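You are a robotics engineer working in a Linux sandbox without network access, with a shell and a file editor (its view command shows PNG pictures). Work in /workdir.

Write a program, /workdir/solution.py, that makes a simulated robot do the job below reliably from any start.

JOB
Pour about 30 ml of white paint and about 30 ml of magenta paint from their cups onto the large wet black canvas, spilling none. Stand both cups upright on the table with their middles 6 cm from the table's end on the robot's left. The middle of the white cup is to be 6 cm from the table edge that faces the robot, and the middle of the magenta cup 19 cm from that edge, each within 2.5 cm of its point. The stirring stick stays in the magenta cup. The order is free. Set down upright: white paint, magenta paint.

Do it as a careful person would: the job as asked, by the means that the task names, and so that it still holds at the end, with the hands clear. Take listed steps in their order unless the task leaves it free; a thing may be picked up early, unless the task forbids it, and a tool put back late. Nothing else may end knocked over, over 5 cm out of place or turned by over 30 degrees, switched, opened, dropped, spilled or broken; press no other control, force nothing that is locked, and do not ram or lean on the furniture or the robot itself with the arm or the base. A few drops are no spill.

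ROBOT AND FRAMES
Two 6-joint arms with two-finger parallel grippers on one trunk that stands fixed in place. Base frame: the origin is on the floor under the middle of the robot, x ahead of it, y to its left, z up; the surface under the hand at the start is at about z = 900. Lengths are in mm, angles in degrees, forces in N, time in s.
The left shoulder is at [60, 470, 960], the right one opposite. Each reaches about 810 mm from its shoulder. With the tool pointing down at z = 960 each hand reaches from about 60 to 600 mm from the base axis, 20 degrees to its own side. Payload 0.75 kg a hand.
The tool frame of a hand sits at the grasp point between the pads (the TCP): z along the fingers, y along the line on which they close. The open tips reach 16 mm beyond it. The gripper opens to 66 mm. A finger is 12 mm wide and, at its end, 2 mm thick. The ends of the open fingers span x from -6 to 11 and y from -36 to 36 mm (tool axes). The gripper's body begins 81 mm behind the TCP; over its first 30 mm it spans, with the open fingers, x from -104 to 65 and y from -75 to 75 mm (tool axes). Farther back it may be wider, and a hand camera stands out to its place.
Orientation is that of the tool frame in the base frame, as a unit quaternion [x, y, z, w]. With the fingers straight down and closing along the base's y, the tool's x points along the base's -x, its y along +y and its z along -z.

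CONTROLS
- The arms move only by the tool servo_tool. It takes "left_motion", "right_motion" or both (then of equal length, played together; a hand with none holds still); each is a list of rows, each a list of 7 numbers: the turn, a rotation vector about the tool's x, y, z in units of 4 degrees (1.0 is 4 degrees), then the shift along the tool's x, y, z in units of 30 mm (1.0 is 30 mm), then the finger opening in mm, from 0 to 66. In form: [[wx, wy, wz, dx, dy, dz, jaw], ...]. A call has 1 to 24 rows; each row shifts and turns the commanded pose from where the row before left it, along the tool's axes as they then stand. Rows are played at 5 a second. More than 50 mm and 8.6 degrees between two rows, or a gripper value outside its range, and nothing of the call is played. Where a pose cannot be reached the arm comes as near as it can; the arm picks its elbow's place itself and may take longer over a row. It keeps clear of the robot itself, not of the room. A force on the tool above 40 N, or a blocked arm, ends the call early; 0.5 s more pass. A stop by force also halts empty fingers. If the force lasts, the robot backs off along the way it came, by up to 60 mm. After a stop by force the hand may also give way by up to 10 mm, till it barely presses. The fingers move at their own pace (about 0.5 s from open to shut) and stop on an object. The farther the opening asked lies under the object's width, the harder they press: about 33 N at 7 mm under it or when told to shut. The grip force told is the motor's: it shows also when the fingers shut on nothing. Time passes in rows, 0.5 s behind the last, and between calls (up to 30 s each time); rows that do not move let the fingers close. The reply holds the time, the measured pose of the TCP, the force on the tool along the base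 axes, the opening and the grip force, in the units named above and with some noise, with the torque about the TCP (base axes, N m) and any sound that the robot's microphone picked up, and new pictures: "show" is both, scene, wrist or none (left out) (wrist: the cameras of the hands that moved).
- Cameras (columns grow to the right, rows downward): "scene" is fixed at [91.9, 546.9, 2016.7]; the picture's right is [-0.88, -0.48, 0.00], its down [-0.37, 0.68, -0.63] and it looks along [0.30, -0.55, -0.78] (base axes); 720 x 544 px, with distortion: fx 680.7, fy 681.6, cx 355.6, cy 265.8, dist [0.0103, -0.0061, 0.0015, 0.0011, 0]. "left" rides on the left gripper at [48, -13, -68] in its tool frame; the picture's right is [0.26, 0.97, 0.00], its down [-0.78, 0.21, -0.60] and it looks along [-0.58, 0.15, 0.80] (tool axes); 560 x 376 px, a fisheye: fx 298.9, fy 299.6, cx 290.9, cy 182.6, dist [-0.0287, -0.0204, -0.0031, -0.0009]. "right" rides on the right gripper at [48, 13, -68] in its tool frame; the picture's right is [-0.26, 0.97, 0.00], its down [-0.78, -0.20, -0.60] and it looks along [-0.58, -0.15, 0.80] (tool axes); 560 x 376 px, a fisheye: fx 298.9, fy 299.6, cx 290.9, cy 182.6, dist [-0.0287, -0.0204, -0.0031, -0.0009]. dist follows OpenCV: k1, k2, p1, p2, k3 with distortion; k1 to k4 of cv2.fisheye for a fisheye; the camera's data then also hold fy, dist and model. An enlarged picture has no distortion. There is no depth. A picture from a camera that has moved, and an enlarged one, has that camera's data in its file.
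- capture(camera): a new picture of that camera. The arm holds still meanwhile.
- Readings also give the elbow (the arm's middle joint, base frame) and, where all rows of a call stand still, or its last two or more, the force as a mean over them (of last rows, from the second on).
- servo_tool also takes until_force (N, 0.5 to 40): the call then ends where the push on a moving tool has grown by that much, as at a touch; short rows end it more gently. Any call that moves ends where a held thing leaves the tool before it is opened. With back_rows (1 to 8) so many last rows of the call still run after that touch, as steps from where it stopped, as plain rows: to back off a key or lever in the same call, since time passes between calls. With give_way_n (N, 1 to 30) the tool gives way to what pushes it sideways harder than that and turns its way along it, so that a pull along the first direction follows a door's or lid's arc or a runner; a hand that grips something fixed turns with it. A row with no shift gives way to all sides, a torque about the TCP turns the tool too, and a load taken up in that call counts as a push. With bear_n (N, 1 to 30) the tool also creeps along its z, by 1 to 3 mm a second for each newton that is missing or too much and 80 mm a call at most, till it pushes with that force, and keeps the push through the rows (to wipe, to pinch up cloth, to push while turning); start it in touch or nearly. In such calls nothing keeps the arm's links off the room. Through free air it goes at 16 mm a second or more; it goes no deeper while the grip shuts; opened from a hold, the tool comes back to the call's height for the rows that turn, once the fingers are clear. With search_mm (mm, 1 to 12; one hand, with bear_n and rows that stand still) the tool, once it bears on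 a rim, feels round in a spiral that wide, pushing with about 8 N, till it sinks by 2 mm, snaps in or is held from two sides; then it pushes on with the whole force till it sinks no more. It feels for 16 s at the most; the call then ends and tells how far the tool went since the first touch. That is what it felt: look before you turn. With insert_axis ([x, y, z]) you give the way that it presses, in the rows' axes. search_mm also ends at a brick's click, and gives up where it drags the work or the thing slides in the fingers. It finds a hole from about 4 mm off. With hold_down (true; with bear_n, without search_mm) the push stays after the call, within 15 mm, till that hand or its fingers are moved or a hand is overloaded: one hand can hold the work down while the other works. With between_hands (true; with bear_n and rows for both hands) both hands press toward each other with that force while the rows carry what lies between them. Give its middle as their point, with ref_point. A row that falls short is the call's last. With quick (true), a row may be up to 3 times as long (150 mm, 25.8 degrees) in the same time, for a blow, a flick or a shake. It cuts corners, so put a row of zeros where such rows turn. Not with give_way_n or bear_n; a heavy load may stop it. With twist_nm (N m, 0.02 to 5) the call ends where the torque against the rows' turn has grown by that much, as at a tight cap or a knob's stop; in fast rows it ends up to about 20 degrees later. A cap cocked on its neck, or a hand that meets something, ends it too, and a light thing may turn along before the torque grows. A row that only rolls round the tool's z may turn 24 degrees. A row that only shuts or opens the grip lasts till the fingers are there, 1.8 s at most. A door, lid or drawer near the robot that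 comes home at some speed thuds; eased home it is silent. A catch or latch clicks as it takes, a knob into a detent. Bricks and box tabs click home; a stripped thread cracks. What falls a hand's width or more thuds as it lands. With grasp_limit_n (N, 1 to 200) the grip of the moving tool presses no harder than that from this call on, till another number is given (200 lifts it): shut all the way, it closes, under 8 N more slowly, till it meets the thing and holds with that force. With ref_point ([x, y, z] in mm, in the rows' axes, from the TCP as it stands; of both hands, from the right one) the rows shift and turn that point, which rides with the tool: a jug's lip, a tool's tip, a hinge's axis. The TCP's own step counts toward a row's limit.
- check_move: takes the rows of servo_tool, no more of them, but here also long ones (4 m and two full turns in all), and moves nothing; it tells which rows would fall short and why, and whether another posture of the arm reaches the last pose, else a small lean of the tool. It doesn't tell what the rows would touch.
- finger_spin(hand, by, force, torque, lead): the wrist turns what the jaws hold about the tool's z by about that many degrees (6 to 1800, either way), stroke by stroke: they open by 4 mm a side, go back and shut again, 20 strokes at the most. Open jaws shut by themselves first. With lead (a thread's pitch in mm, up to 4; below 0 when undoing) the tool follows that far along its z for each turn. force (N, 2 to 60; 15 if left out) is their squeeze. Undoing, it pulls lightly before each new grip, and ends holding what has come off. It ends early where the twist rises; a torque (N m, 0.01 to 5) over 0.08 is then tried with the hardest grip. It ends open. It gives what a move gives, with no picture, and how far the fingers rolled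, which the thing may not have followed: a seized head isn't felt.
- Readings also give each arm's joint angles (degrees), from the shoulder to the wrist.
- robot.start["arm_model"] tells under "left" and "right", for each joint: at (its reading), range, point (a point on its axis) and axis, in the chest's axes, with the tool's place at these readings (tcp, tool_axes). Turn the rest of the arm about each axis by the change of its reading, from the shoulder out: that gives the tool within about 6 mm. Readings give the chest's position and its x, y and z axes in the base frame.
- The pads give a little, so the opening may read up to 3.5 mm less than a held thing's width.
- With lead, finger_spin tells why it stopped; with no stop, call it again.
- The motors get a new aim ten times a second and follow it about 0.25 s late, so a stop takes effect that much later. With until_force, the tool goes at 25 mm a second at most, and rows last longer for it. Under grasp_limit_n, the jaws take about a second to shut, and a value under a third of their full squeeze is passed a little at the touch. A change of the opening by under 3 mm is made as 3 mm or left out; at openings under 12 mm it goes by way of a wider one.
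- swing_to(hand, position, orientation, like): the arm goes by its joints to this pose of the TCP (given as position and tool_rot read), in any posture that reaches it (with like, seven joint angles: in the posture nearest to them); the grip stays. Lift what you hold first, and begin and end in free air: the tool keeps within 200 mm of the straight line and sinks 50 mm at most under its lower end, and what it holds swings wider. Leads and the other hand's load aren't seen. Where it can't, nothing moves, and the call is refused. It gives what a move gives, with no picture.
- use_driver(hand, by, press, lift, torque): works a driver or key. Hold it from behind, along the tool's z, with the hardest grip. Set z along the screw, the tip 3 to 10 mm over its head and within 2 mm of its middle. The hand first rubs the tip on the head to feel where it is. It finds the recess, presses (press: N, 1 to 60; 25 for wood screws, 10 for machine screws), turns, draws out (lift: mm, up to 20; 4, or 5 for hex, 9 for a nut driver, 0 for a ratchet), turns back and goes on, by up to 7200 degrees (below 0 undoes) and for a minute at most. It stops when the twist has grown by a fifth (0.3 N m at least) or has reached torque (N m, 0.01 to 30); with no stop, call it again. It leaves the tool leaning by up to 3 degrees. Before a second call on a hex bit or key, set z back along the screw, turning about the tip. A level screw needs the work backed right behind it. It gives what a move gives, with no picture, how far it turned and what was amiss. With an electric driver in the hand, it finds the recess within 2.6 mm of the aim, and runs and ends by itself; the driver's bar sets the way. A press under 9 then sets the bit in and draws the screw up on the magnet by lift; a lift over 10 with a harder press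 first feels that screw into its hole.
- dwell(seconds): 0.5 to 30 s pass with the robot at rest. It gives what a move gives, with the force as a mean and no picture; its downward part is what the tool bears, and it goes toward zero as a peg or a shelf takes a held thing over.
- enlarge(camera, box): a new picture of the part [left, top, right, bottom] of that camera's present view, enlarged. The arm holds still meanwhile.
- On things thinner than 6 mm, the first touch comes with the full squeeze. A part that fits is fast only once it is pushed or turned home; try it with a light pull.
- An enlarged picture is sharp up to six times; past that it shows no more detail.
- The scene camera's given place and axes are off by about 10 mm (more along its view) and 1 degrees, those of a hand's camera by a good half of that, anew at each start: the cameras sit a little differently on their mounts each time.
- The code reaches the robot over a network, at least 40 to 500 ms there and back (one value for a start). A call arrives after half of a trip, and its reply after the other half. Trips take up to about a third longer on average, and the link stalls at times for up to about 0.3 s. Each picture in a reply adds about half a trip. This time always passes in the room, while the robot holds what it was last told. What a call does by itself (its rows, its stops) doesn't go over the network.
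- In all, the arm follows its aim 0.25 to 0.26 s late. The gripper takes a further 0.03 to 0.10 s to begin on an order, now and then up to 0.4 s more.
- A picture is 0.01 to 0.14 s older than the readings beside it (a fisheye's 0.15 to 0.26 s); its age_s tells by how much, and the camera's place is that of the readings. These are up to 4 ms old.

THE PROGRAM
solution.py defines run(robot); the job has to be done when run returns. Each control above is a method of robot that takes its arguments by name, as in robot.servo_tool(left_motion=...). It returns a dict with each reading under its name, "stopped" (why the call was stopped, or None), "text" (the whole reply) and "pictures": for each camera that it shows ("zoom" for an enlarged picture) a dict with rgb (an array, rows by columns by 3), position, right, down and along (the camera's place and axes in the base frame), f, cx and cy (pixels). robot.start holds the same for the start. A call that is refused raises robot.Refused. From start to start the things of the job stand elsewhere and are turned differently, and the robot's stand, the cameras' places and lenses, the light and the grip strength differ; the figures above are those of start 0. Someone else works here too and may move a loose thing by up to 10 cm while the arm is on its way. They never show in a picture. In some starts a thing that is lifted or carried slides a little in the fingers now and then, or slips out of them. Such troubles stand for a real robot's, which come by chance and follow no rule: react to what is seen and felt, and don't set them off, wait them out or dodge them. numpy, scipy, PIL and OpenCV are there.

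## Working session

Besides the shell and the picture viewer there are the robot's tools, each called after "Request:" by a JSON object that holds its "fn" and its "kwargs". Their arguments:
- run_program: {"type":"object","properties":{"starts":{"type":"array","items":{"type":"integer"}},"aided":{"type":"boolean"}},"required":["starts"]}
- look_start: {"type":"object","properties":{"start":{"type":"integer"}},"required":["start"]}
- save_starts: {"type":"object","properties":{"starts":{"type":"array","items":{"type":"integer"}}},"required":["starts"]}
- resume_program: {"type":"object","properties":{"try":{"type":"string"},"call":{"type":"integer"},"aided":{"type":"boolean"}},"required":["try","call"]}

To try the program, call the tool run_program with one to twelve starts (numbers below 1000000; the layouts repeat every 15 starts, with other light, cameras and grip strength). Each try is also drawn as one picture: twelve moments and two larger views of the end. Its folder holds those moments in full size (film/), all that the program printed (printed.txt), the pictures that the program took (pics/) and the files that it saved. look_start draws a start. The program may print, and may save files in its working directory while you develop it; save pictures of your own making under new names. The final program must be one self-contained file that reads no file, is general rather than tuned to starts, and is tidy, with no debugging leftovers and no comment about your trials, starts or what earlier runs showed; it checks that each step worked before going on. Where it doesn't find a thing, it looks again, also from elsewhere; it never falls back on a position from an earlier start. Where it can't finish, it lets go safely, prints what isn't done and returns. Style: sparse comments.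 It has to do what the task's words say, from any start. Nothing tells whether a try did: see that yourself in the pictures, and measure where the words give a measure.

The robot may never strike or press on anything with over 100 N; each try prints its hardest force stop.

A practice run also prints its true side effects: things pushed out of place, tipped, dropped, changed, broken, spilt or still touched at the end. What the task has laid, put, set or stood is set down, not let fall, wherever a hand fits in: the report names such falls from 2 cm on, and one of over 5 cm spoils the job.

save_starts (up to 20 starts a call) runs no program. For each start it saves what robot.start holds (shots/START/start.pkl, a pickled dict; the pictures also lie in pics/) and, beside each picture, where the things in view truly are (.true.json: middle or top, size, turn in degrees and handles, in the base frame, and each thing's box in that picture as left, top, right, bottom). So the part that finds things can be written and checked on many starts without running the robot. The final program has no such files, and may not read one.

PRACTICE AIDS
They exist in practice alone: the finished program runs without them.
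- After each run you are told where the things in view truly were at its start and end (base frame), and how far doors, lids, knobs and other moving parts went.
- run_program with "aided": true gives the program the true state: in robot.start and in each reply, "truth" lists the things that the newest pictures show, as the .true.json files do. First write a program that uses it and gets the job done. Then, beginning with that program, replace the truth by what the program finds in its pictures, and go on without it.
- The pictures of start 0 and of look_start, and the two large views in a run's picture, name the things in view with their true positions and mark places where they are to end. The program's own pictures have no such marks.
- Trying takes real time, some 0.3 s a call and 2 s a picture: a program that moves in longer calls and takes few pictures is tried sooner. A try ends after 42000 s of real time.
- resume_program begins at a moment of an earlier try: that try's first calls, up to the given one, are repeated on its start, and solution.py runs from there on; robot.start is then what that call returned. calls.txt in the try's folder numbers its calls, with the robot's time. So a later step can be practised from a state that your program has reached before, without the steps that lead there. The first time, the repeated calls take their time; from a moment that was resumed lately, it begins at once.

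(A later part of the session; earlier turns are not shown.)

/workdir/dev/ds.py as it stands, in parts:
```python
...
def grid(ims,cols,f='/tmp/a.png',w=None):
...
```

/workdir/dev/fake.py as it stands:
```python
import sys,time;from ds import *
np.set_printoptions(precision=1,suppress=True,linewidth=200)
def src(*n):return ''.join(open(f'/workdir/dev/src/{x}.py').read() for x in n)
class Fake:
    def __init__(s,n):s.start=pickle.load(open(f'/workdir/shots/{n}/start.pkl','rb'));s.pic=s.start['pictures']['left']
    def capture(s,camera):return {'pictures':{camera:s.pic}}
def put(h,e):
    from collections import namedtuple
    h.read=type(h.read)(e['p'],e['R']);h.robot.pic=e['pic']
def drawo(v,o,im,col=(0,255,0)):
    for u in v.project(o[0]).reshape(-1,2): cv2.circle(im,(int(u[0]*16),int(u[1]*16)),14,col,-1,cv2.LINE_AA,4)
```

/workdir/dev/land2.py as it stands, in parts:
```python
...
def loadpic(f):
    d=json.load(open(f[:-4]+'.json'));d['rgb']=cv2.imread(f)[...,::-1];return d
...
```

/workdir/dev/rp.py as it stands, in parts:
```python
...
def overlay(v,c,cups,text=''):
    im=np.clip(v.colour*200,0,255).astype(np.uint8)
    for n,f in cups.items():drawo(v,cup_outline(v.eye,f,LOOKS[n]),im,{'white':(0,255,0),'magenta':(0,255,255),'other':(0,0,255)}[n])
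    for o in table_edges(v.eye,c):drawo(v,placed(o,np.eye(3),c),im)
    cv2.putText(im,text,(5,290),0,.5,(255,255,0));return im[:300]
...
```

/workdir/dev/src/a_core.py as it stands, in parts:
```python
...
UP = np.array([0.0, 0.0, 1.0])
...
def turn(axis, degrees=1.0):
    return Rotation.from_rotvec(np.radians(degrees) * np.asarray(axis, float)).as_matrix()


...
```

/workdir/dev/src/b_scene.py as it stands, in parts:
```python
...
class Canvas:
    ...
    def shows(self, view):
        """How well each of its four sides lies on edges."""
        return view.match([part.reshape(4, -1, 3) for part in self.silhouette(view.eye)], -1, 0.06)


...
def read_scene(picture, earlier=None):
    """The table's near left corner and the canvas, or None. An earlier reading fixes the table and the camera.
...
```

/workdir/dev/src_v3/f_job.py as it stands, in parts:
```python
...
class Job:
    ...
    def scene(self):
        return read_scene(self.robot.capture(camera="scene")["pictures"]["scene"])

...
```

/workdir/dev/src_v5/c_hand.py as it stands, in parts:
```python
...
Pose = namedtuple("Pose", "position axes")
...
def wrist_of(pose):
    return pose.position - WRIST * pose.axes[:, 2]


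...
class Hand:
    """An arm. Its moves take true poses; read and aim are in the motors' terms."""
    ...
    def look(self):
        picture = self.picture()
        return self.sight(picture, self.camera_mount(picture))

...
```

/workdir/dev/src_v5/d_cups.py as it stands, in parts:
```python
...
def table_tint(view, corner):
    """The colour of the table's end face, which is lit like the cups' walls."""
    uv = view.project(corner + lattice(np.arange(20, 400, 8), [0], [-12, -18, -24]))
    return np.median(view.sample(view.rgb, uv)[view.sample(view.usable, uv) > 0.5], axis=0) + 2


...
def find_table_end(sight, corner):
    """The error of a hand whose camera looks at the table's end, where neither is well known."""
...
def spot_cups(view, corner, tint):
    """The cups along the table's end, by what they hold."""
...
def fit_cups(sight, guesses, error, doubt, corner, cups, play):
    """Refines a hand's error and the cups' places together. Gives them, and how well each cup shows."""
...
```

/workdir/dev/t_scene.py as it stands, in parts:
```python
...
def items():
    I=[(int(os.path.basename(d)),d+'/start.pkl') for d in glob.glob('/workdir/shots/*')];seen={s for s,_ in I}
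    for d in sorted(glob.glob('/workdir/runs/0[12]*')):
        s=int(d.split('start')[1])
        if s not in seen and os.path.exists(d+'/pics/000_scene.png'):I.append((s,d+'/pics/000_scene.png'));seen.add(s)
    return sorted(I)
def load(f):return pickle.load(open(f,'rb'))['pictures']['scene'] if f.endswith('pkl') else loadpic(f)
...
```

```bash
cd /workdir/dev; cat > t_sur.py <<'EOF'
from rp import *
A=[];B=[]
for d in sorted(glob.glob('/workdir/runs/01[4578]*/log.pkl')+glob.glob('/workdir/runs/022*/log.pkl')+[f for a in sys.argv[1:] for f in glob.glob(f'/workdir/runs/{a}*/log.pkl')]):
    run=d.split('/')[-2];L=pickle.load(open(d,'rb'));o=run[:3]+run[9:];buf=[]
    for i,e in enumerate(L):
        if e['kind']=='fit' and L[i-1]['kind']=='pic':
            read=Pose(*L[i-1]['read'])
            if read.position[2]>1030:buf=[];continue
            buf.append((read,e))
        if e['kind']=='held':
            name=e['name'];o+=f' | {name[0]}'
            for k,(read,f) in enumerate(buf):
                w=wrist_of(read);e0,e1=f['error0'],f['error'];q=turn(e1[:3]).T@(f['cups'][name]+46*UP-w-e1[3:])
                s=w+e0[3:]+turn(e0[:3])@q-f['cups0'][name]-46*UP;o+=f' {s.round().astype(int)}';(B if k else A).append(s)
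            buf=[]
    print(o)
for X in (A,B):X=np.array(X);print(len(X),'mean',X.mean(0).round(),'sd',X.std(0).round(),'xy pct',np.percentile(np.hypot(X[:,0],X[:,1]),[50,80,90,100]).round())
EOF
python t_sur.py
```

```text
01426 | w [-2 -2 -5] [1 0 0] | m [ 1  5 -1] [0 0 0]
01434 | w [ 14   7 -13] [ 3  3 -4] | m [10 10 -9] [ 2  2 -2]
01535 | w [ 3 14 -4] [ 1  1 -3] | m [ 3  7 -4] [-4  8  3]
01546 | w [  4  -4 -11] [ 1  2 -2] | m [ 3  0 -8] [ 0  1 -2]
01548 | w [-2 -5  9] [-1  0  1] | m [-3 -5  2] [-1  1  1]
01749 | w [ 9 20 -5] [ 3  2 -4] | m [ 9 10 -8] [ 2  2 -3]
01750 | w [  6   9 -10] [-3  8  2] | m [ 1  9 -5] [1 4 1]
01751 | w [-3 -2 -2] [-1  0  1] | m [-4  0  4] [-2  1  0]
01754 | w [ 8 -2  5] [1 1 1] | m [5 1 6] [ 0 -1 -3]
01756 | w [-1 -1 -2] [0 0 0] | m [ 1  4 -1] [0 2 1]
01761 | w [  2  -3 -11] [ 0  2 -1] | m [ 2  0 -9] [ 0  1 -2] | m [ 1  1 -7] [ 0  0 -3] | m [-3  5 -6] [ 1 -1 -1] | m [ 0  3 -8] [ 0 -1 -1] | m [ 0  5 -7] [ 1 -2 -1] | m [ 0  3 -8] [ 0  0 -3] | m [-1  2 -7] [ 0  2 -2]
01854 | w [ 8 -2  5] [1 1 0] | m [4 1 7] [1 0 0]
01861 | w [  3  -3 -11] [ 0  2 -2] | m [ 0  3 -8] [ 1  0 -1]
01863 | w [ 3 -3  5] [-1  1  2] | m [-3  0  2] [ 0 -1  1]
01864 | w [ 12  11 -10] [ 2  3 -4] | m [ 9  7 -5] [ 3  2 -3]
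01867 | w [ 3 -1  2] [ 1 -1  1] | m [ 2 -8  1] [-1  0  1]
02275 | w [ 1  3 -3] [0 1 1] | m [ 2  2 -3] [ 0 -1 -3]
02277 | w [-7 -1  4] [-2  0  1] | m [-8  9 -2] [-3  1  0]
02278 | w [-5 -5  7] [-2  2  2] | m [-4 -2  2] [0 1 2]
02280 | w [ 10  10 -14] [-5  8  2] | m [ 2  9 -1] [1 2 0]
02282 | w [-2 -3  1] [ 1 -1  2] | m [ 0 -5  1] [-2  0  1]
02283 | w [3 6 2] [0 0 0] | m [0 4 2] [-1  1  0]
02285 | w [10 -2 -1] [3 1 1] | m [10 -2  1] [ 3  0 -3]
02287 | w [ 5  4 -5] [0 2 1] | m [ 3 -1 -6] [0 0 0]
02288 | w [ 2  9 -1] [ 2  2 -1] | m [ 1 11 -2] [ 1  1 -3]
02289 | w [-7  5  8] [0 0 2] | m [-2 -1  3] [-1  0  1]
58 mean [ 2.  3. -3.] sd [5. 6. 6.] xy pct [ 5. 10. 14. 22.]
58 mean [ 0.  1. -0.] sd [2. 2. 2.] xy pct [2. 3. 4. 9.]
```

View /workdir/runs/026_start87/film.png

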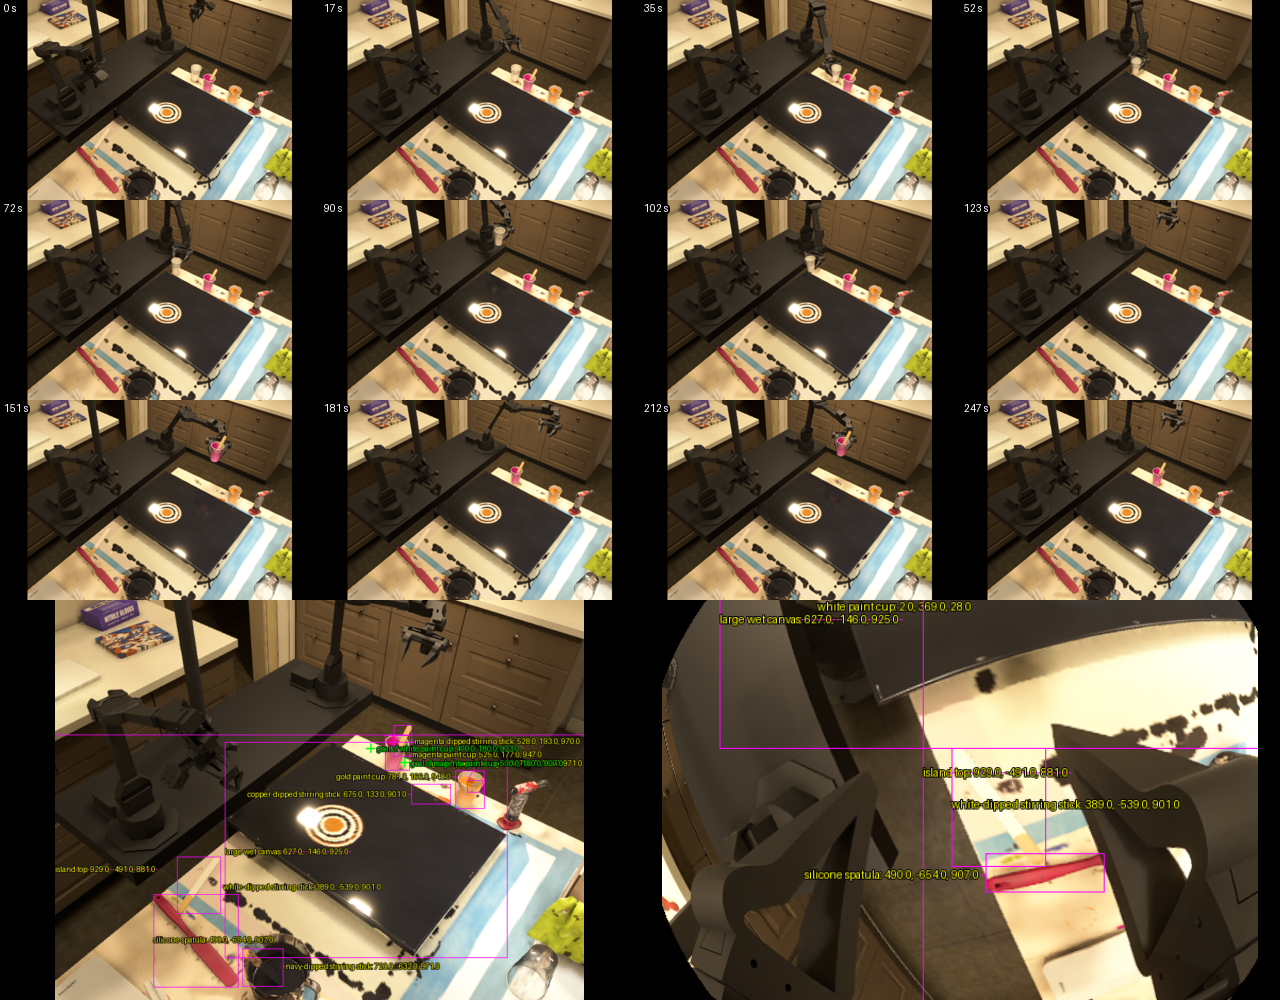

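```bash
cd /workdir/dev; cat fake.py; ls ../runs/026_start87/pics/*left.png | xargs -n1 basename | tr '\n' ' '; cat > t_replay.py <<'EOF'
from rp import *
from land2 import loadpic
def read_of(p,n):
    s=pickle.load(open(f'/workdir/shots/{n%15}/start.pkl','rb'));q=s['pictures']['left'];A=Rotation.from_quat(s['left_tool_rot']).as_matrix()
    C0=np.array([q['right'],q['down'],q['along']]).T;C=np.array([p['right'],p['down'],p['along']]).T
    R=Rotation.from_matrix(C@C0.T@A).as_matrix();return Pose(np.array(p['position'])-R@A.T@(np.array(q['position'])-s['left_position']),R)
def sights(run):
    n=int(run.split('start')[1]);r=Fake(n%15);h=Hand(r,'left')
    for f in sorted(glob.glob(f'/workdir/runs/{run}/pics/*left.png'))[1:]:
        r.pic=loadpic(f);h.read=read_of(r.pic,n);yield f[-12:-9],h.read,h.look()
if __name__=='__main__':
    run=sys.argv[1];c=read_scene(loadpic(sorted(glob.glob(f'/workdir/runs/{run}/pics/*scene.png'))[1])).corner;ims=[]
    for k,read,sight in sights(run):
        if read.position[2]<1030:continue
        e=find_table_end(sight,c)
        if e is None:ims.append(overlay(sight(np.zeros(6)),c,{},k+' none'));continue
        t=table_tint(sight(e),c);cups=spot_cups(sight(e),c,t);e,cups,shows=fit_cups(sight,[e],np.zeros(6),np.array([3.5,3.5,3.5,20,20,7]),c,cups,40)
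        print(k,e.round(1),{n:(f-c)[:2].round() for n,f in cups.items()},{n:round(float(q),2) for n,q in shows.items()});ims.append(overlay(sight(e),c,cups,k))
    grid(ims,3)
EOF
python t_replay.py 026_start87
```

```text
import sys,time;from ds import *
np.set_printoptions(precision=1,suppress=True,linewidth=200)
def src(*n):return ''.join(open(f'/workdir/dev/src/{x}.py').read() for x in n)
class Fake:
    def __init__(s,n):s.start=pickle.load(open(f'/workdir/shots/{n}/start.pkl','rb'));s.pic=s.start['pictures']['left']
    def capture(s,camera):return {'pictures':{camera:s.pic}}
def put(h,e):
    from collections import namedtuple
    h.read=type(h.read)(e['p'],e['R']);h.robot.pic=e['pic']
def drawo(v,o,im,col=(0,255,0)):
    for u in v.project(o[0]).reshape(-1,2): cv2.circle(im,(int(u[0]*16),int(u[1]*16)),14,col,-1,cv2.LINE_AA,4)
000_left.png 006_left.png 010_left.png 013_left.png 038_left.png 042_left.png 045_left.png 069_left.png 071_left.png 074_left.png 076_left.png 079_left.png 082_left.png 085_left.png 107_left.png 109_left.png 111_left.png 114_left.png 116_left.png 119_left.png 122_left.png 143_left.png 145_left.png 148_left.png 150_left.png 152_left.png 006 [  0.1   3.8  -0.  -14.6  -2.7   2.1] {'magenta': array([272., -72.]), 'other': array([437., -70.]), 'white': array([159., -38.])} {'magenta': 0.69, 'other': 0.66, 'white': 0.66, 'table': 0.84}
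038 [ 0.2  2.1  1.5 57.8 -6.6 -0.3] {'white': array([110., -58.]), 'magenta': array([365., -73.]), 'other': array([536., -69.])} {'white': 0.66, 'magenta': 0.7, 'other': 0.62, 'table': 0.67}
069 [ -0.4   3.8   0.1 -15.5   1.1   0.7] {'magenta': array([273., -73.]), 'other': array([439., -70.]), 'white': array([492., -30.])} {'magenta': 0.68, 'other': 0.65, 'white': 0.28, 'table': 0.86}
071 [ -0.1   3.1   0.3 -20.6  -2.    4.1] {'other': array([443., -67.]), 'magenta': array([273., -72.]), 'white': array([312., -16.])} {'other': 0.65, 'magenta': 0.68, 'white': 0.35, 'table': 0.86}
074 [  0.1   3.6  -0.2 -16.6  -0.7   1.5] {'other': array([437., -66.]), 'magenta': array([273., -72.]), 'white': array([503., -59.])} {'other': 0.66, 'magenta': 0.69, 'white': 0.36, 'table': 0.87}
076 [-0.3  2.2  1.3 24.2 -3.  -4.5] {'magenta': array([327., -71.]), 'other': array([501., -74.]), 'white': array([462., -16.])} {'magenta': 0.67, 'other': 0.6, 'white': 0.3, 'table': 0.85}
079 [ -0.3   3.9   0.7 -11.8   1.6   3.2] {'other': array([440., -70.]), 'magenta': array([273., -71.]), 'white': array([ 397., -191.])} {'other': 0.65, 'magenta': 0.58, 'white': 0.28, 'table': 0.84}
107 [ -0.3   3.5   0.  -17.1  -3.   -2.4] {'other': array([437., -70.]), 'magenta': array([173., -57.]), 'white': array([531., -89.])} {'other': 0.65, 'magenta': 0.68, 'white': 0.34, 'table': 0.85}
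109 [ -0.1   2.8   0.6 -26.6  -2.8   1.3] {'magenta': array([174., -56.]), 'other': array([441., -67.]), 'white': array([483., -20.])} {'magenta': 0.66, 'other': 0.64, 'white': 0.31, 'table': 0.86}
111 [  0.5   3.6  -0.4 -15.2  -3.6   0.9] {'magenta': array([175., -56.]), 'other': array([438., -68.]), 'white': array([463., -20.])} {'magenta': 0.68, 'other': 0.59, 'white': 0.41, 'table': 0.86}
114 [ 0.2  1.9  1.5 15.5 -4.6 -2.1] {'magenta': array([223., -58.]), 'other': array([495., -73.]), 'white': array([461., -17.])} {'magenta': 0.64, 'other': 0.58, 'white': 0.29, 'table': 0.85}
116 [ -0.2   3.5   0.8 -16.2  -1.3  -3.7] {'other': array([433., -68.]), 'magenta': array([174., -57.]), 'white': array([389., -20.])} {'other': 0.64, 'magenta': 0.6, 'white': 0.3, 'table': 0.85}
143 [ -0.3   3.8  -0.1 -13.2  -0.3  -0.8] {'other': array([441., -71.]), 'magenta': array([189., -61.]), 'white': array([401., -19.])} {'other': 0.66, 'magenta': 0.66, 'white': 0.34, 'table': 0.86}
145 [  0.    3.    0.4 -22.6  -2.    2.5] {'other': array([443., -67.]), 'magenta': array([189., -61.]), 'white': array([476., -14.])} {'other': 0.66, 'magenta': 0.66, 'white': 0.32, 'table': 0.86}
148 [  0.4   3.3  -0.1 -19.1  -2.5   0.8] {'magenta': array([188., -60.]), 'other': array([438., -65.]), 'white': array([503., -54.])} {'magenta': 0.68, 'other': 0.59, 'white': 0.33, 'table': 0.86}
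150 [-0.1  1.4  1.8  9.1 -1.7 -2.6] {'magenta': array([235., -60.]), 'other': array([494., -72.]), 'white': array([ 564., -219.])} {'magenta': 0.66, 'other': 0.57, 'white': 0.34, 'table': 0.85}
152 [ -0.4   3.5   0.8 -16.2   0.6  -3.5] {'other': array([436., -69.]), 'magenta': array([188., -59.]), 'white': array([392., -20.])} {'other': 0.66, 'magenta': 0.63, 'white': 0.29, 'table': 0.85}
```

View /tmp/a.png

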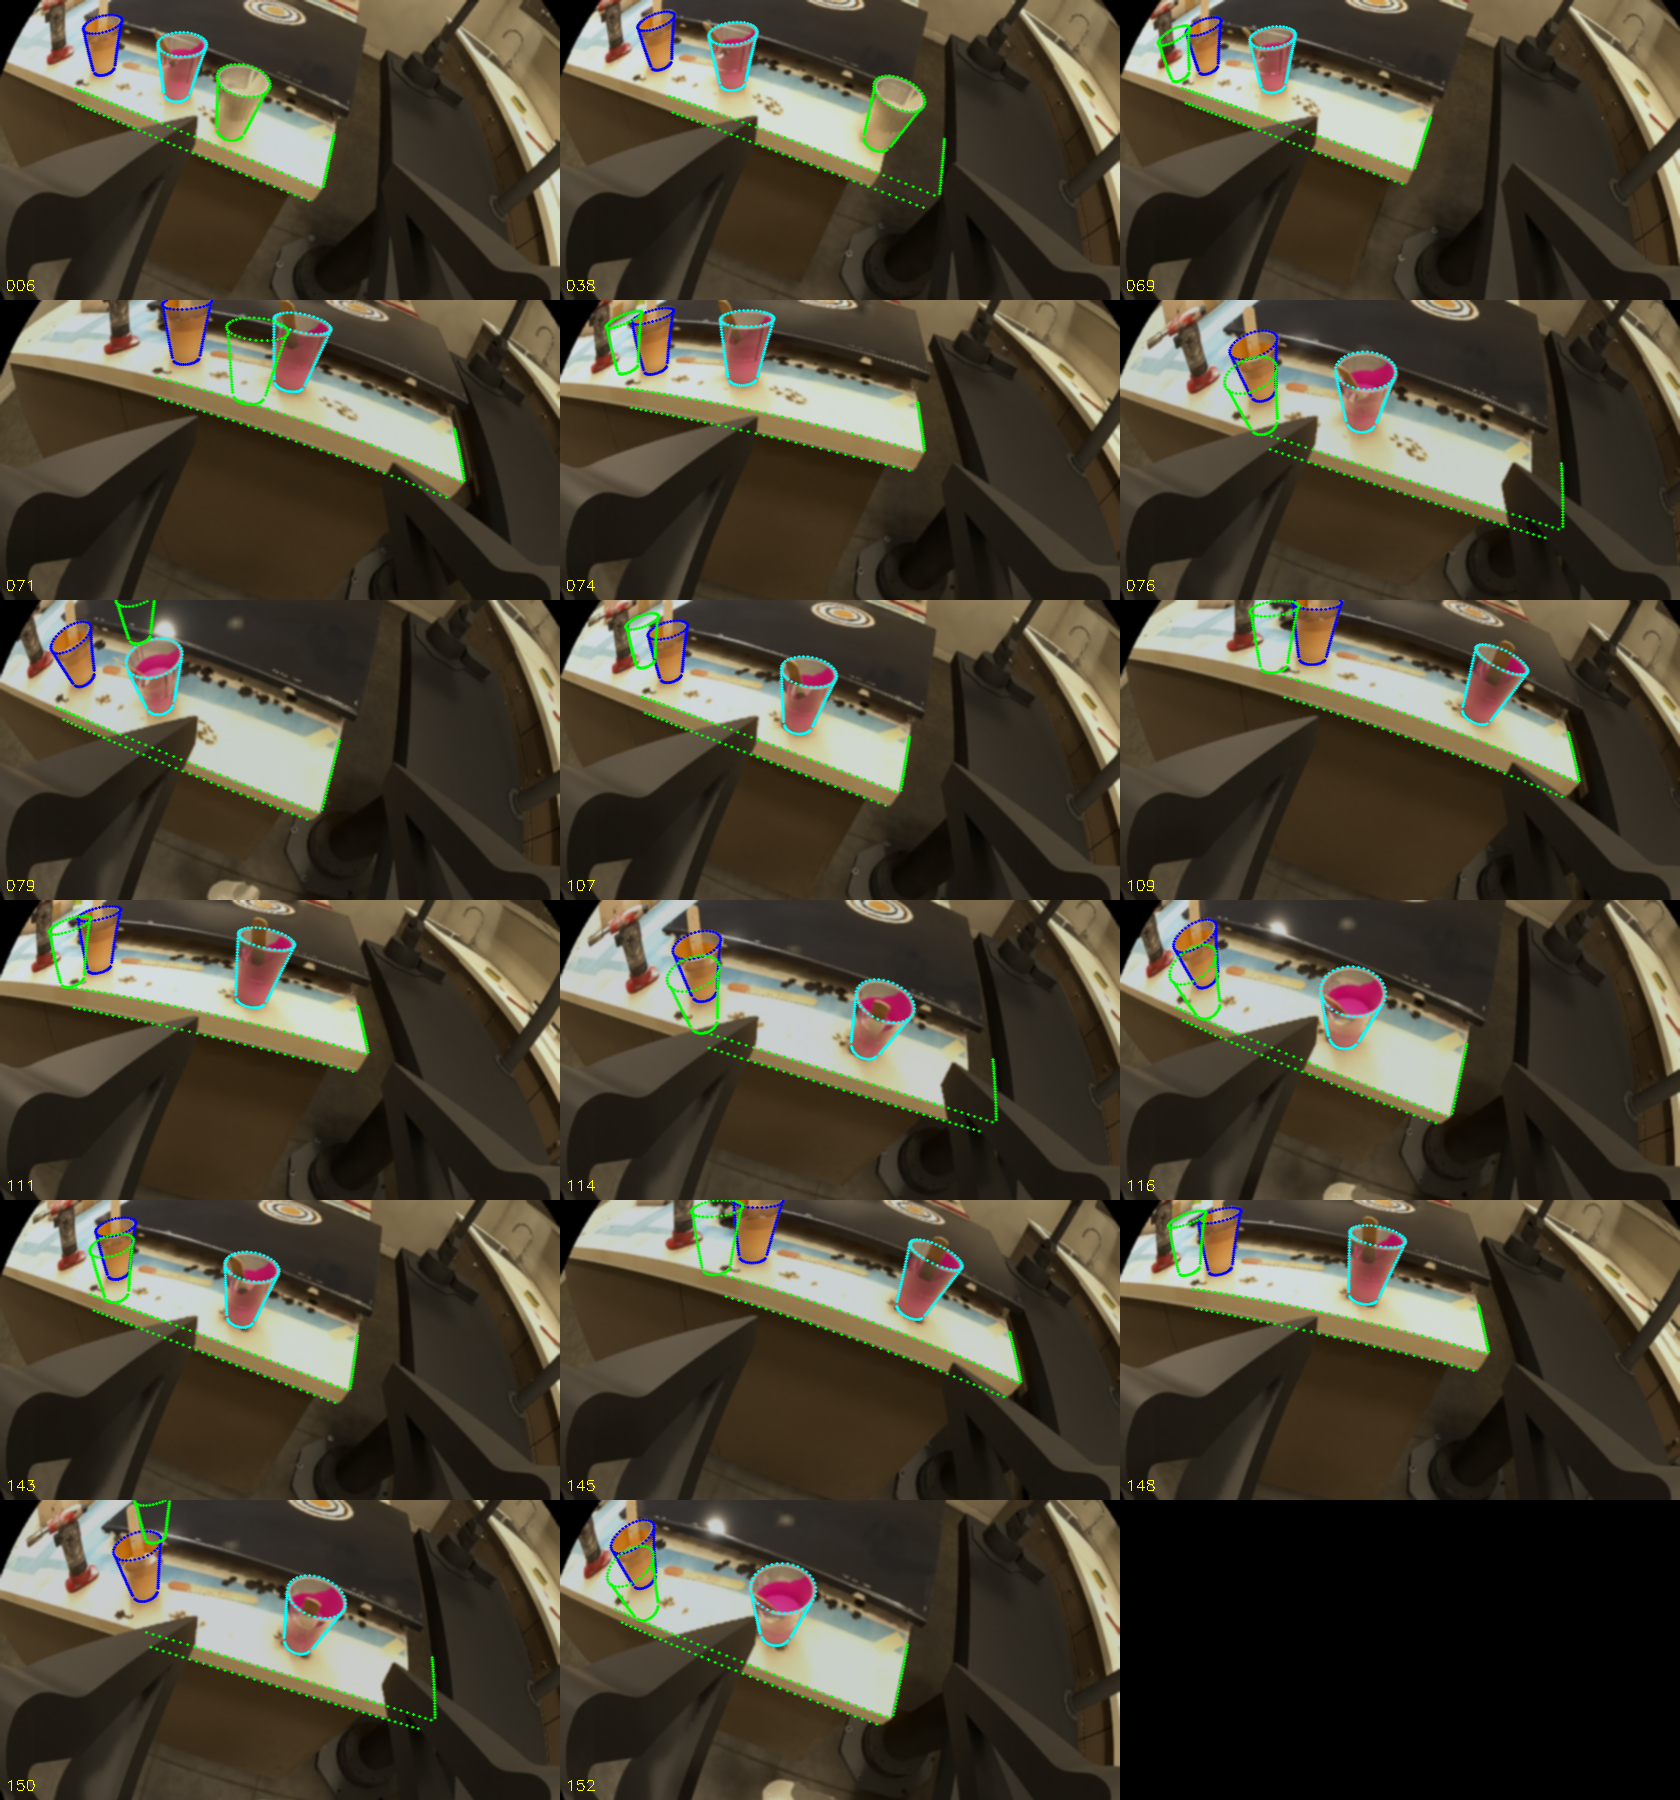

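```bash
cd /workdir/dev; ls; wc -l src/*; cat mk.sh; cat ed.py; cat src/a_core.py
```

```text
an9.py
cal1.py
cal2.py
cal3.py
cal4.py
drop.py
ds.py
ed.py
fake.py
fin.pkl
fin0.py
fin1.py
fin2.py
finds.pkl
gt.pkl
gt.py
he1.pkl
he1.py
hl.py
kin.py
land.py
land2.py
lev.py
levset.pkl
lib0.py
meas1.py
mk.sh
mklev.py
mont.py
ov.py
ov2.py
p1.py
p2.py
p3.py
p4.py
p5.py
p6.py
p7.py
p8.py
reach.py
rp.py
src
src_v1
src_v2
src_v3
src_v4
src_v5
t2.py
t_again.py
t_chain.py
t_close.py
t_col.py
t_col2.py
t_col3.py
t_creep.py
t_cv.py
t_face.py
t_lag.py
t_lean.py
t_lev.py
t_mount.py
t_ov.py
t_pat.py
t_plan.py
t_post.py
t_pud.py
t_reach.py
t_replay.py
t_sag.py
t_scene.py
t_st.py
t_sur.py
t_survey.py
t_tilt.py
t_vis.py
t_w.py
t_watch.py
tr.py
v_core.py
zf.py
zf2.py
zf3.py
zf4.py
  213 src/a_core.py
  136 src/b_scene.py
  170 src/c_hand.py
  124 src/d_cups.py
  118 src/e_plan.py
  443 src/f_job.py
   77 src/z_debug.py
 1281 total
#!/bin/bash
cd /workdir/dev/src; cat a_core.py b_scene.py c_hand.py d_cups.py e_plan.py f_job.py ${1:+z_debug.py} > /workdir/solution.py; python -m py_compile /workdir/solution.py && wc -l /workdir/solution.py; rm -rf /workdir/__pycache__
def sub(p,a,b,n=1):
    p='/workdir/dev/src/'+p+'.py';s=open(p).read();assert s.count(a)>=1,(p,a);open(p,'w').write(s.replace(a,b) if n==0 else s.replace(a,b,n))
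def between(p,a,b,new):
    p='/workdir/dev/src/'+p+'.py';s=open(p).read();i=s.index(a);j=s.index(b,i) if b else len(s);open(p,'w').write(s[:i]+new+s[j:])
"""Pours 30 ml of white and of magenta paint on the canvas and stands the cups at the table's left end.

The left hand carries the cups; the right hand's camera watches the paint land. Lengths are in mm.
"""
import copy
import itertools
from collections import namedtuple

import cv2
import numpy as np
from scipy.optimize import brentq, least_squares
from scipy.spatial.transform import Rotation

UP = np.array([0.0, 0.0, 1.0])
TABLE_Z, TABLE_THICK = 900.0, 37.0
CANVAS_SIZE, CANVAS_Z, CANVAS_THICK = np.array([610.0, 466.0]), 950.0, 20.0

# Radii of the foot, the wall's top and the rim; height; top of what stands in it.
Shape = namedtuple("Shape", "foot top rim height tall")
SHAPES = {"white": Shape(21.7, 32.5, 33.7, 96.0, 96.0),
          "magenta": Shape(23.7, 35.4, 36.7, 94.0, 145.0),
          "other": Shape(23.0, 34.0, 35.0, 96.0, 145.0)}
# The same cups as their edges show in a whole fisheye picture.
LOOKS = {"white": Shape(21.2, 33.8, 35.2, 97.9, 0),
         "magenta": Shape(21.9, 36.8, 36.6, 98.1, 0),
         "other": Shape(21.6, 35.5, 36.0, 98.0, 0)}
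# From the table's near left corner.
GOALS = {"white": np.array([60.0, -60.0, 0.0]), "magenta": np.array([190.0, -60.0, 0.0])}
AMOUNT_ML = 30.0


class Trouble(Exception):
    pass


# ---------------------------------------------------------------- geometry

def turn(axis, degrees=1.0):
    return Rotation.from_rotvec(np.radians(degrees) * np.asarray(axis, float)).as_matrix()


def turn_vector(rotation):
    return np.degrees(Rotation.from_matrix(rotation).as_rotvec())


def level_way(degrees):
    a = np.radians(degrees)
    return np.stack([np.cos(a), np.sin(a), np.zeros_like(a)], axis=-1)


def bearing(vector):
    return np.degrees(np.arctan2(vector[..., 1], vector[..., 0]))


def at_height(xy, z):
    return np.array([xy[0], xy[1], z], float)


def apart(a, b):
    return np.linalg.norm((np.asarray(a) - b)[..., :2], axis=-1)


def lattice(*ranges):
    return np.stack(np.meshgrid(*ranges, indexing="ij"), axis=-1).reshape(-1, len(ranges)).astype(float)


def spread(half, step):
    return np.arange(-half, half + step / 2, step)


# An outline is a pair of arrays: points and their tangents.

def segment(a, b, n):
    a, b = np.asarray(a, float)[..., None, :], np.asarray(b, float)[..., None, :]
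    points = a + (b - a) * np.linspace(0, 1, n)[:, None]
    return points, np.broadcast_to((b - a) / np.linalg.norm(b - a, axis=-1, keepdims=True), points.shape)


def arc(centre, radius, degrees):
    out = level_way(degrees)
    points = centre[..., None, :] + radius * out
    return points, np.broadcast_to(np.cross(UP, out), points.shape)


def joined(*outlines):
    return tuple(np.concatenate(part, axis=-2) for part in zip(*outlines))


def placed(outline, rotation, position):
    return outline[0] @ rotation.T + np.asarray(position)[..., None, :], outline[1] @ rotation.T


# ---------------------------------------------------------------- pictures

def slopes(image):
    return cv2.Scharr(image, -1, 1, 0) / 32, cv2.Scharr(image, -1, 0, 1) / 32


class View:
    """A picture with its camera and its edges."""

    def __init__(self, picture):
        self.eye = np.array(picture["position"], float)
        self.axes = Rotation.from_matrix([picture["right"], picture["down"], picture["along"]]).as_matrix()
        self.focal = np.array([picture["f"], picture.get("fy") or picture["f"]])
        self.centre = np.array([picture["cx"], picture["cy"]])
        self.fisheye = picture.get("model") == "fisheye"
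        self.dist = np.zeros(5) if picture.get("dist") is None else np.array(picture["dist"], float)
        self.rgb = cv2.GaussianBlur(np.asarray(picture["rgb"], np.float32), (0, 0), 1.0)
        self.colour = self.rgb / max(float(np.percentile(self.rgb.mean(axis=2), 95)), 1.0)
        self.gx, self.gy = slopes(np.log(self.colour + 0.15))
        self.usable = np.zeros(self.rgb.shape[:2], np.float32)
        self.usable[3:-3, 3:-3] = 1

    def moved(self, rotation=np.eye(3), about=0.0, shift=0.0):
        other = copy.copy(self)
        other.eye = about + rotation @ (self.eye - about) + shift
        other.axes = self.axes @ rotation.T
        return other

    def blurred(self, pixels):
        other = copy.copy(self)
        other.gx, other.gy = (cv2.GaussianBlur(g, (0, 0), pixels) * pixels for g in (self.gx, self.gy))
        return other

    def stark(self):
        """The same view with only the edges between bright and dark."""
        other = copy.copy(self)
        other.gx, other.gy = slopes(np.log(np.dstack([np.clip(self.colour.max(axis=2), 0.25, 0.8)] * 3)))
        return other

    def project(self, points):
        c = (np.asarray(points, float) - self.eye) @ self.axes.T
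        d = self.dist
        if self.fisheye:
            r = np.hypot(c[..., 0], c[..., 1]) + 1e-9
            t = np.minimum(np.arctan2(r, c[..., 2]), 1.3)
            t2 = t * t
            xy = c[..., :2] * (t * (1 + t2 * (d[0] + t2 * (d[1] + t2 * (d[2] + t2 * d[3])))) / r)[..., None]
        else:
            x, y = (np.clip(c[..., i] / np.maximum(c[..., 2], 1), -1.5, 1.5) for i in (0, 1))
            r2 = x * x + y * y
            k = 1 + r2 * (d[0] + r2 * (d[1] + r2 * d[4]))
            xy = np.stack([x * k + 2 * d[2] * x * y + d[3] * (r2 + 2 * x * x),
                           y * k + 2 * d[3] * x * y + d[2] * (r2 + 2 * y * y)], axis=-1)
        return xy * self.focal + self.centre

    def trace(self, outline):
        """Pixels of an outline, and unit normals that point to its left."""
        uv = self.project(outline[0])
        t = self.project(outline[0] + 0.2 * outline[1]) - uv
        t /= np.linalg.norm(t, axis=-1, keepdims=True) + 1e-12
        return uv, np.stack([t[..., 1], -t[..., 0]], axis=-1)

    @staticmethod
    def sample(image, uv):
        n = uv.size // 2
        maps = np.zeros((-(-n // 1024) * 1024, 2), np.float32)
        maps[:n] = uv.reshape(-1, 2)
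        got = cv2.remap(image, maps.reshape(-1, 1024, 2), None, cv2.INTER_LINEAR)
        return got.reshape(len(maps), -1)[:n].reshape(uv.shape[:-1] + image.shape[2:])

    def from_above(self, image, middle, half, step):
        """The level plane through a point as a map indexed by x and y, and the places of its cells."""
        cells = spread(half, step)
        places = (middle + lattice(cells, cells, [0])).reshape(len(cells), len(cells), 3)
        return self.sample(image, self.project(places)), places

    def edge(self, uv, normal, sign):
        """Strength of an edge across the normal; with a sign, only of one that brightens that way."""
        gx, gy = self.sample(self.gx, uv), self.sample(self.gy, uv)
        nx, ny = normal[..., :1], normal[..., 1:]
        across, along = gx * nx + gy * ny, gx * ny - gy * nx
        strength = sign * across.mean(axis=-1) if sign else np.sqrt((across ** 2).mean(axis=-1))
        return np.maximum(strength - np.sqrt((along ** 2).mean(axis=-1)), 0) * self.sample(self.usable, uv)

    def match(self, outline, sign=0, faint=0.03, least_seen=0.7):
        """How much of an outline lies on edges, from 0 to 1."""
        uv, normal = self.trace(outline)
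        strength = self.edge(uv, normal, sign)
        seen = self.sample(self.usable, uv).mean(axis=-1)
        return (strength / (strength + faint)).mean(axis=-1) / np.maximum(seen, least_seen)

    def snap(self, outline, reach, sign):
        """The nearest strong edge to each point of an outline: pixel, normal and weight."""
        uv, normal = self.trace(outline)
        steps = spread(reach, 0.25)
        e = self.edge(uv[:, None] + steps[:, None] * normal[:, None], normal[:, None], sign)
        peak = np.zeros_like(e)
        peak[:, 1:-1] = np.where((e[:, 1:-1] >= e[:, :-2]) & (e[:, 1:-1] > e[:, 2:]), e[:, 1:-1], 0)
        peak /= peak + 0.02
        k = np.argmax(peak * np.exp(-0.7 * (steps / reach) ** 2), axis=1)
        return uv + steps[k, None] * normal, normal, peak[np.arange(len(k)), k]


def align(model, start, scatter, reaches, mean=0.0):
    """Fits parameters, known to about scatter, so that each (view, outline, sign) of model(p) lies on edges."""
    p = np.array(start, float)
    for reach in reaches:
        marks = [view.snap(outline, reach, sign) for view, outline, sign in model(p)]
        soft = max(1.0, reach / 3)

        def misses(q):
            return np.concatenate([((view.project(outline[0]) - uv) * normal).sum(axis=1)
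                                   for (view, outline, _), (uv, normal, _) in zip(model(q), marks)])

        for _ in range(2):
            weights = np.concatenate([m[2] for m in marks]) / np.sqrt(soft ** 2 + misses(p) ** 2) / 2
            p = least_squares(lambda q: np.r_[misses(q) * weights, (q - mean) / scatter],
                              p, method="lm", max_nfev=4 * (len(p) + 1)).x
    return p
```

```bash
cd /workdir/dev; cat src/b_scene.py
```

```text
# ---------------------------------------------------------------- table and canvas

Scene = namedtuple("Scene", "corner canvas view")


def table_edges(eye, corner, stretches=((450, 40), (125, 24))):
    """The table's left end and its near edge, each with the underside's edge if that shows."""
    (end, end_points), (near, near_points) = stretches
    tops = segment([end, 0, 0], [8, 0, 0], end_points), segment([0, -6, 0], [0, -near, 0], near_points)
    return [joined(top, placed(top, np.eye(3), -TABLE_THICK * UP)) if side_shows else top
            for top, side_shows in zip(tops, (eye[1] > corner[1], eye[0] < corner[0]))]


def whole_edges(eye, corner, skews):
    return [placed(edge, turn(UP, skew), at_height(corner, TABLE_Z))
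            for edge, skew in zip(table_edges(eye, corner, ((1150, 60), (1400, 100))), skews)]


def guess_table(view):
    """Where the table's two edges meet in the scene picture, and how far each seems turned."""
    coarse, corner, skews = view.blurred(1.5), np.array([330.0, 250.0]), np.zeros(2)
    for edge in (0, 1, 0, 1):
        shifts, turns = spread(210, 3)[:, None] * np.eye(3)[1 - edge], spread(4, 0.25)
        scores = np.array([coarse.match(placed(whole_edges(view.eye, corner, [skew] * 2)[edge], np.eye(3), shifts),
                                        1, 0.15, 1) for skew in turns])
        i, j = np.unravel_index(scores.argmax(), scores.shape)
        corner, skews[edge] = corner + shifts[j, :2], turns[i]
    return np.r_[corner, skews]


class Canvas:
    """The canvas's top. Its near end sags where its feet stand off the table."""

    def __init__(self, x, y, yaw, sag=0.0, lean=0.0):
        self.middle = np.array([x, y, CANVAS_Z - np.radians(sag) * CANVAS_SIZE[0] / 2])
        self.axes = turn([lean, -sag, 0]) @ turn(UP, yaw)
        # Where it already bears colour, from its middle.
        self.painted = np.zeros((0, 3))

    def margin(self, points):
        flat = (np.asarray(points)[..., :2] - self.middle[:2]) @ self.axes[:2, :2]
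        return (CANVAS_SIZE / 2 - np.abs(flat)).min(axis=-1)

    def height(self, point):
        return self.middle[2] - (point - self.middle)[:2] @ self.axes[:2, 2]

    def overhang(self, table_corner):
        """From its middle to those of its corners that stand out over the table's near edge."""
        corners = lattice([-1, 1], [-1, 1]) * CANVAS_SIZE / 2 @ self.axes[:, :2].T
        return corners[(self.middle + corners)[:, 0] < table_corner[0] - 12]

    def silhouette(self, eye):
        corners = np.array([[1, 1], [-1, 1], [-1, -1], [1, -1], [1, 1]]) * CANVAS_SIZE / 2
        eye = (eye - self.middle) @ self.axes
        sides = []
        for a, b in zip(corners, corners[1:]):
            out = (a + b) / 2
            z = -CANVAS_THICK if eye[:2] @ out > out @ out else 0.0
            sides.append(segment(at_height(a + 0.04 * (b - a), z), at_height(b + 0.04 * (a - b), z), 40))
        return placed(joined(*sides), self.axes, self.middle)

    def shows(self, view):
        """How well each of its four sides lies on edges."""
        return view.match([part.reshape(4, -1, 3) for part in self.silhouette(view.eye)], -1, 0.06)


def guess_canvas(view, corner):
    """Where a dark rectangle of the canvas's size lies on the bright table."""
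    step, band = 6.0, 40.0
    dark = (view.colour.mean(axis=2) < 0.3).astype(np.float32) - 0.5
    chart, places = view.from_above(dark * view.usable, at_height(corner + [350, -480, 0], CANVAS_Z - 10), 780, step)
    cells = spread(420, step)
    around = lattice(cells, cells)
    best = (-np.inf, None)
    for yaw in np.arange(-45, 135, 3):
        margin = Canvas(0, 0, yaw).margin(around).reshape(len(cells), -1)
        pattern = np.select([margin > band, margin > 0, margin > -band], [0.3, 1.0, -1.0]).astype(np.float32)
        score = cv2.matchTemplate(chart, pattern, cv2.TM_CCORR)
        i, j = np.array(np.unravel_index(score.argmax(), score.shape)) + len(cells) // 2
        if score.max() > best[0]:
            best = (score.max(), np.array([*places[i, j, :2], yaw]))
    return best[1]


def slide_canvas(view, corner, guess, sag, scales):
    """Moves a guessed canvas onto edges, and the camera from or toward the corner. Gives its shift and the canvas."""
    shifts, tries = lattice(spread(36, 3), spread(36, 3), [0]), []
    for scale, turned in lattice(scales, spread(4, 1)):
        canvas = np.r_[corner[:2] + scale * (guess[:2] - corner[:2]), guess[2] + turned]
        back = (scale - 1) * (view.eye - corner)
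        score = view.moved(shift=back).match(placed(Canvas(*canvas, sag).silhouette(view.eye), np.eye(3), shifts), -1, 0.1)
        tries.append((score.max() - 20 * (scale - 1) ** 2, back, np.r_[canvas + shifts[score.argmax()], sag, 0]))
    return max(tries, key=lambda t: t[0])[1:]


def read_scene(picture, earlier=None):
    """The table's near left corner and the canvas, or None. An earlier reading fixes the table and the camera.

    The fit is of the camera's turn and shift, the corner, the skew of the table's edges, and the canvas.
    """
    view = View(picture).stark()
    scatter = np.array([0.7, 0.7, 0.7, 10, 10, 12, 200, 200, 0.05, 0.05, 50, 50, 10, 0.7, 0.7])
    if earlier:
        view.eye, view.axes, scatter[:10] = earlier.view.eye, earlier.view.axes, 0.001
    start = np.r_[np.zeros(6), [*earlier.corner[:2], 0, 0] if earlier else guess_table(view)]
    mean = np.r_[start[:8], 0, 0]

    def camera(p):
        return view.moved(turn(p[:3]), view.eye, p[3:6])

    def table(p):
        return [(camera(p), edge, 1) for edge in whole_edges(view.eye, p[6:8], p[8:10])]

    def both(p):
        return table(p) + [(camera(p), Canvas(*p[10:]).silhouette(view.eye), -1)]

    square = align(table, start, scatter[:10], [3, 3, 2], mean)
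    coarse, corner = camera(square).blurred(1.5), at_height(square[6:8], TABLE_Z)
    guess, fits = guess_canvas(coarse, corner), []
    for sag in (0.0, 3.3):
        back, canvas = slide_canvas(coarse, corner, guess, sag, [1] if earlier else 1 + spread(0.04, 0.02))
        start = np.r_[square[:3], square[3:6] + back, square[6:], canvas]
        fits.append(align(both, start, scatter, [5, 4, 3, 2], np.r_[mean, canvas]))
        if len(Canvas(*fits[0][10:]).overhang(corner)) == 0:
            break
    best = max(fits, key=lambda p: Canvas(*p[10:]).shows(camera(p)).sum())
    fitted, canvas = camera(best), Canvas(*best[10:])
    table_shows = min(fitted.match(edge, 1, 0.06, 0.1) for _, edge, _ in table(best))
    # One side of the canvas may have nothing bright behind it.
    if (np.sort(canvas.shows(fitted)) < [0, 0.2, 0.45, 0.5]).any() or (table_shows < 0.15 and not earlier):
        return None
    colours, places = fitted.from_above(view.colour, canvas.middle, 380, 8)
    canvas.painted = places[(np.ptp(colours, axis=2) > 0.35) & (canvas.margin(places) > 30)] - canvas.middle
    return Scene(at_height(best[6:8], TABLE_Z), canvas, fitted)
```

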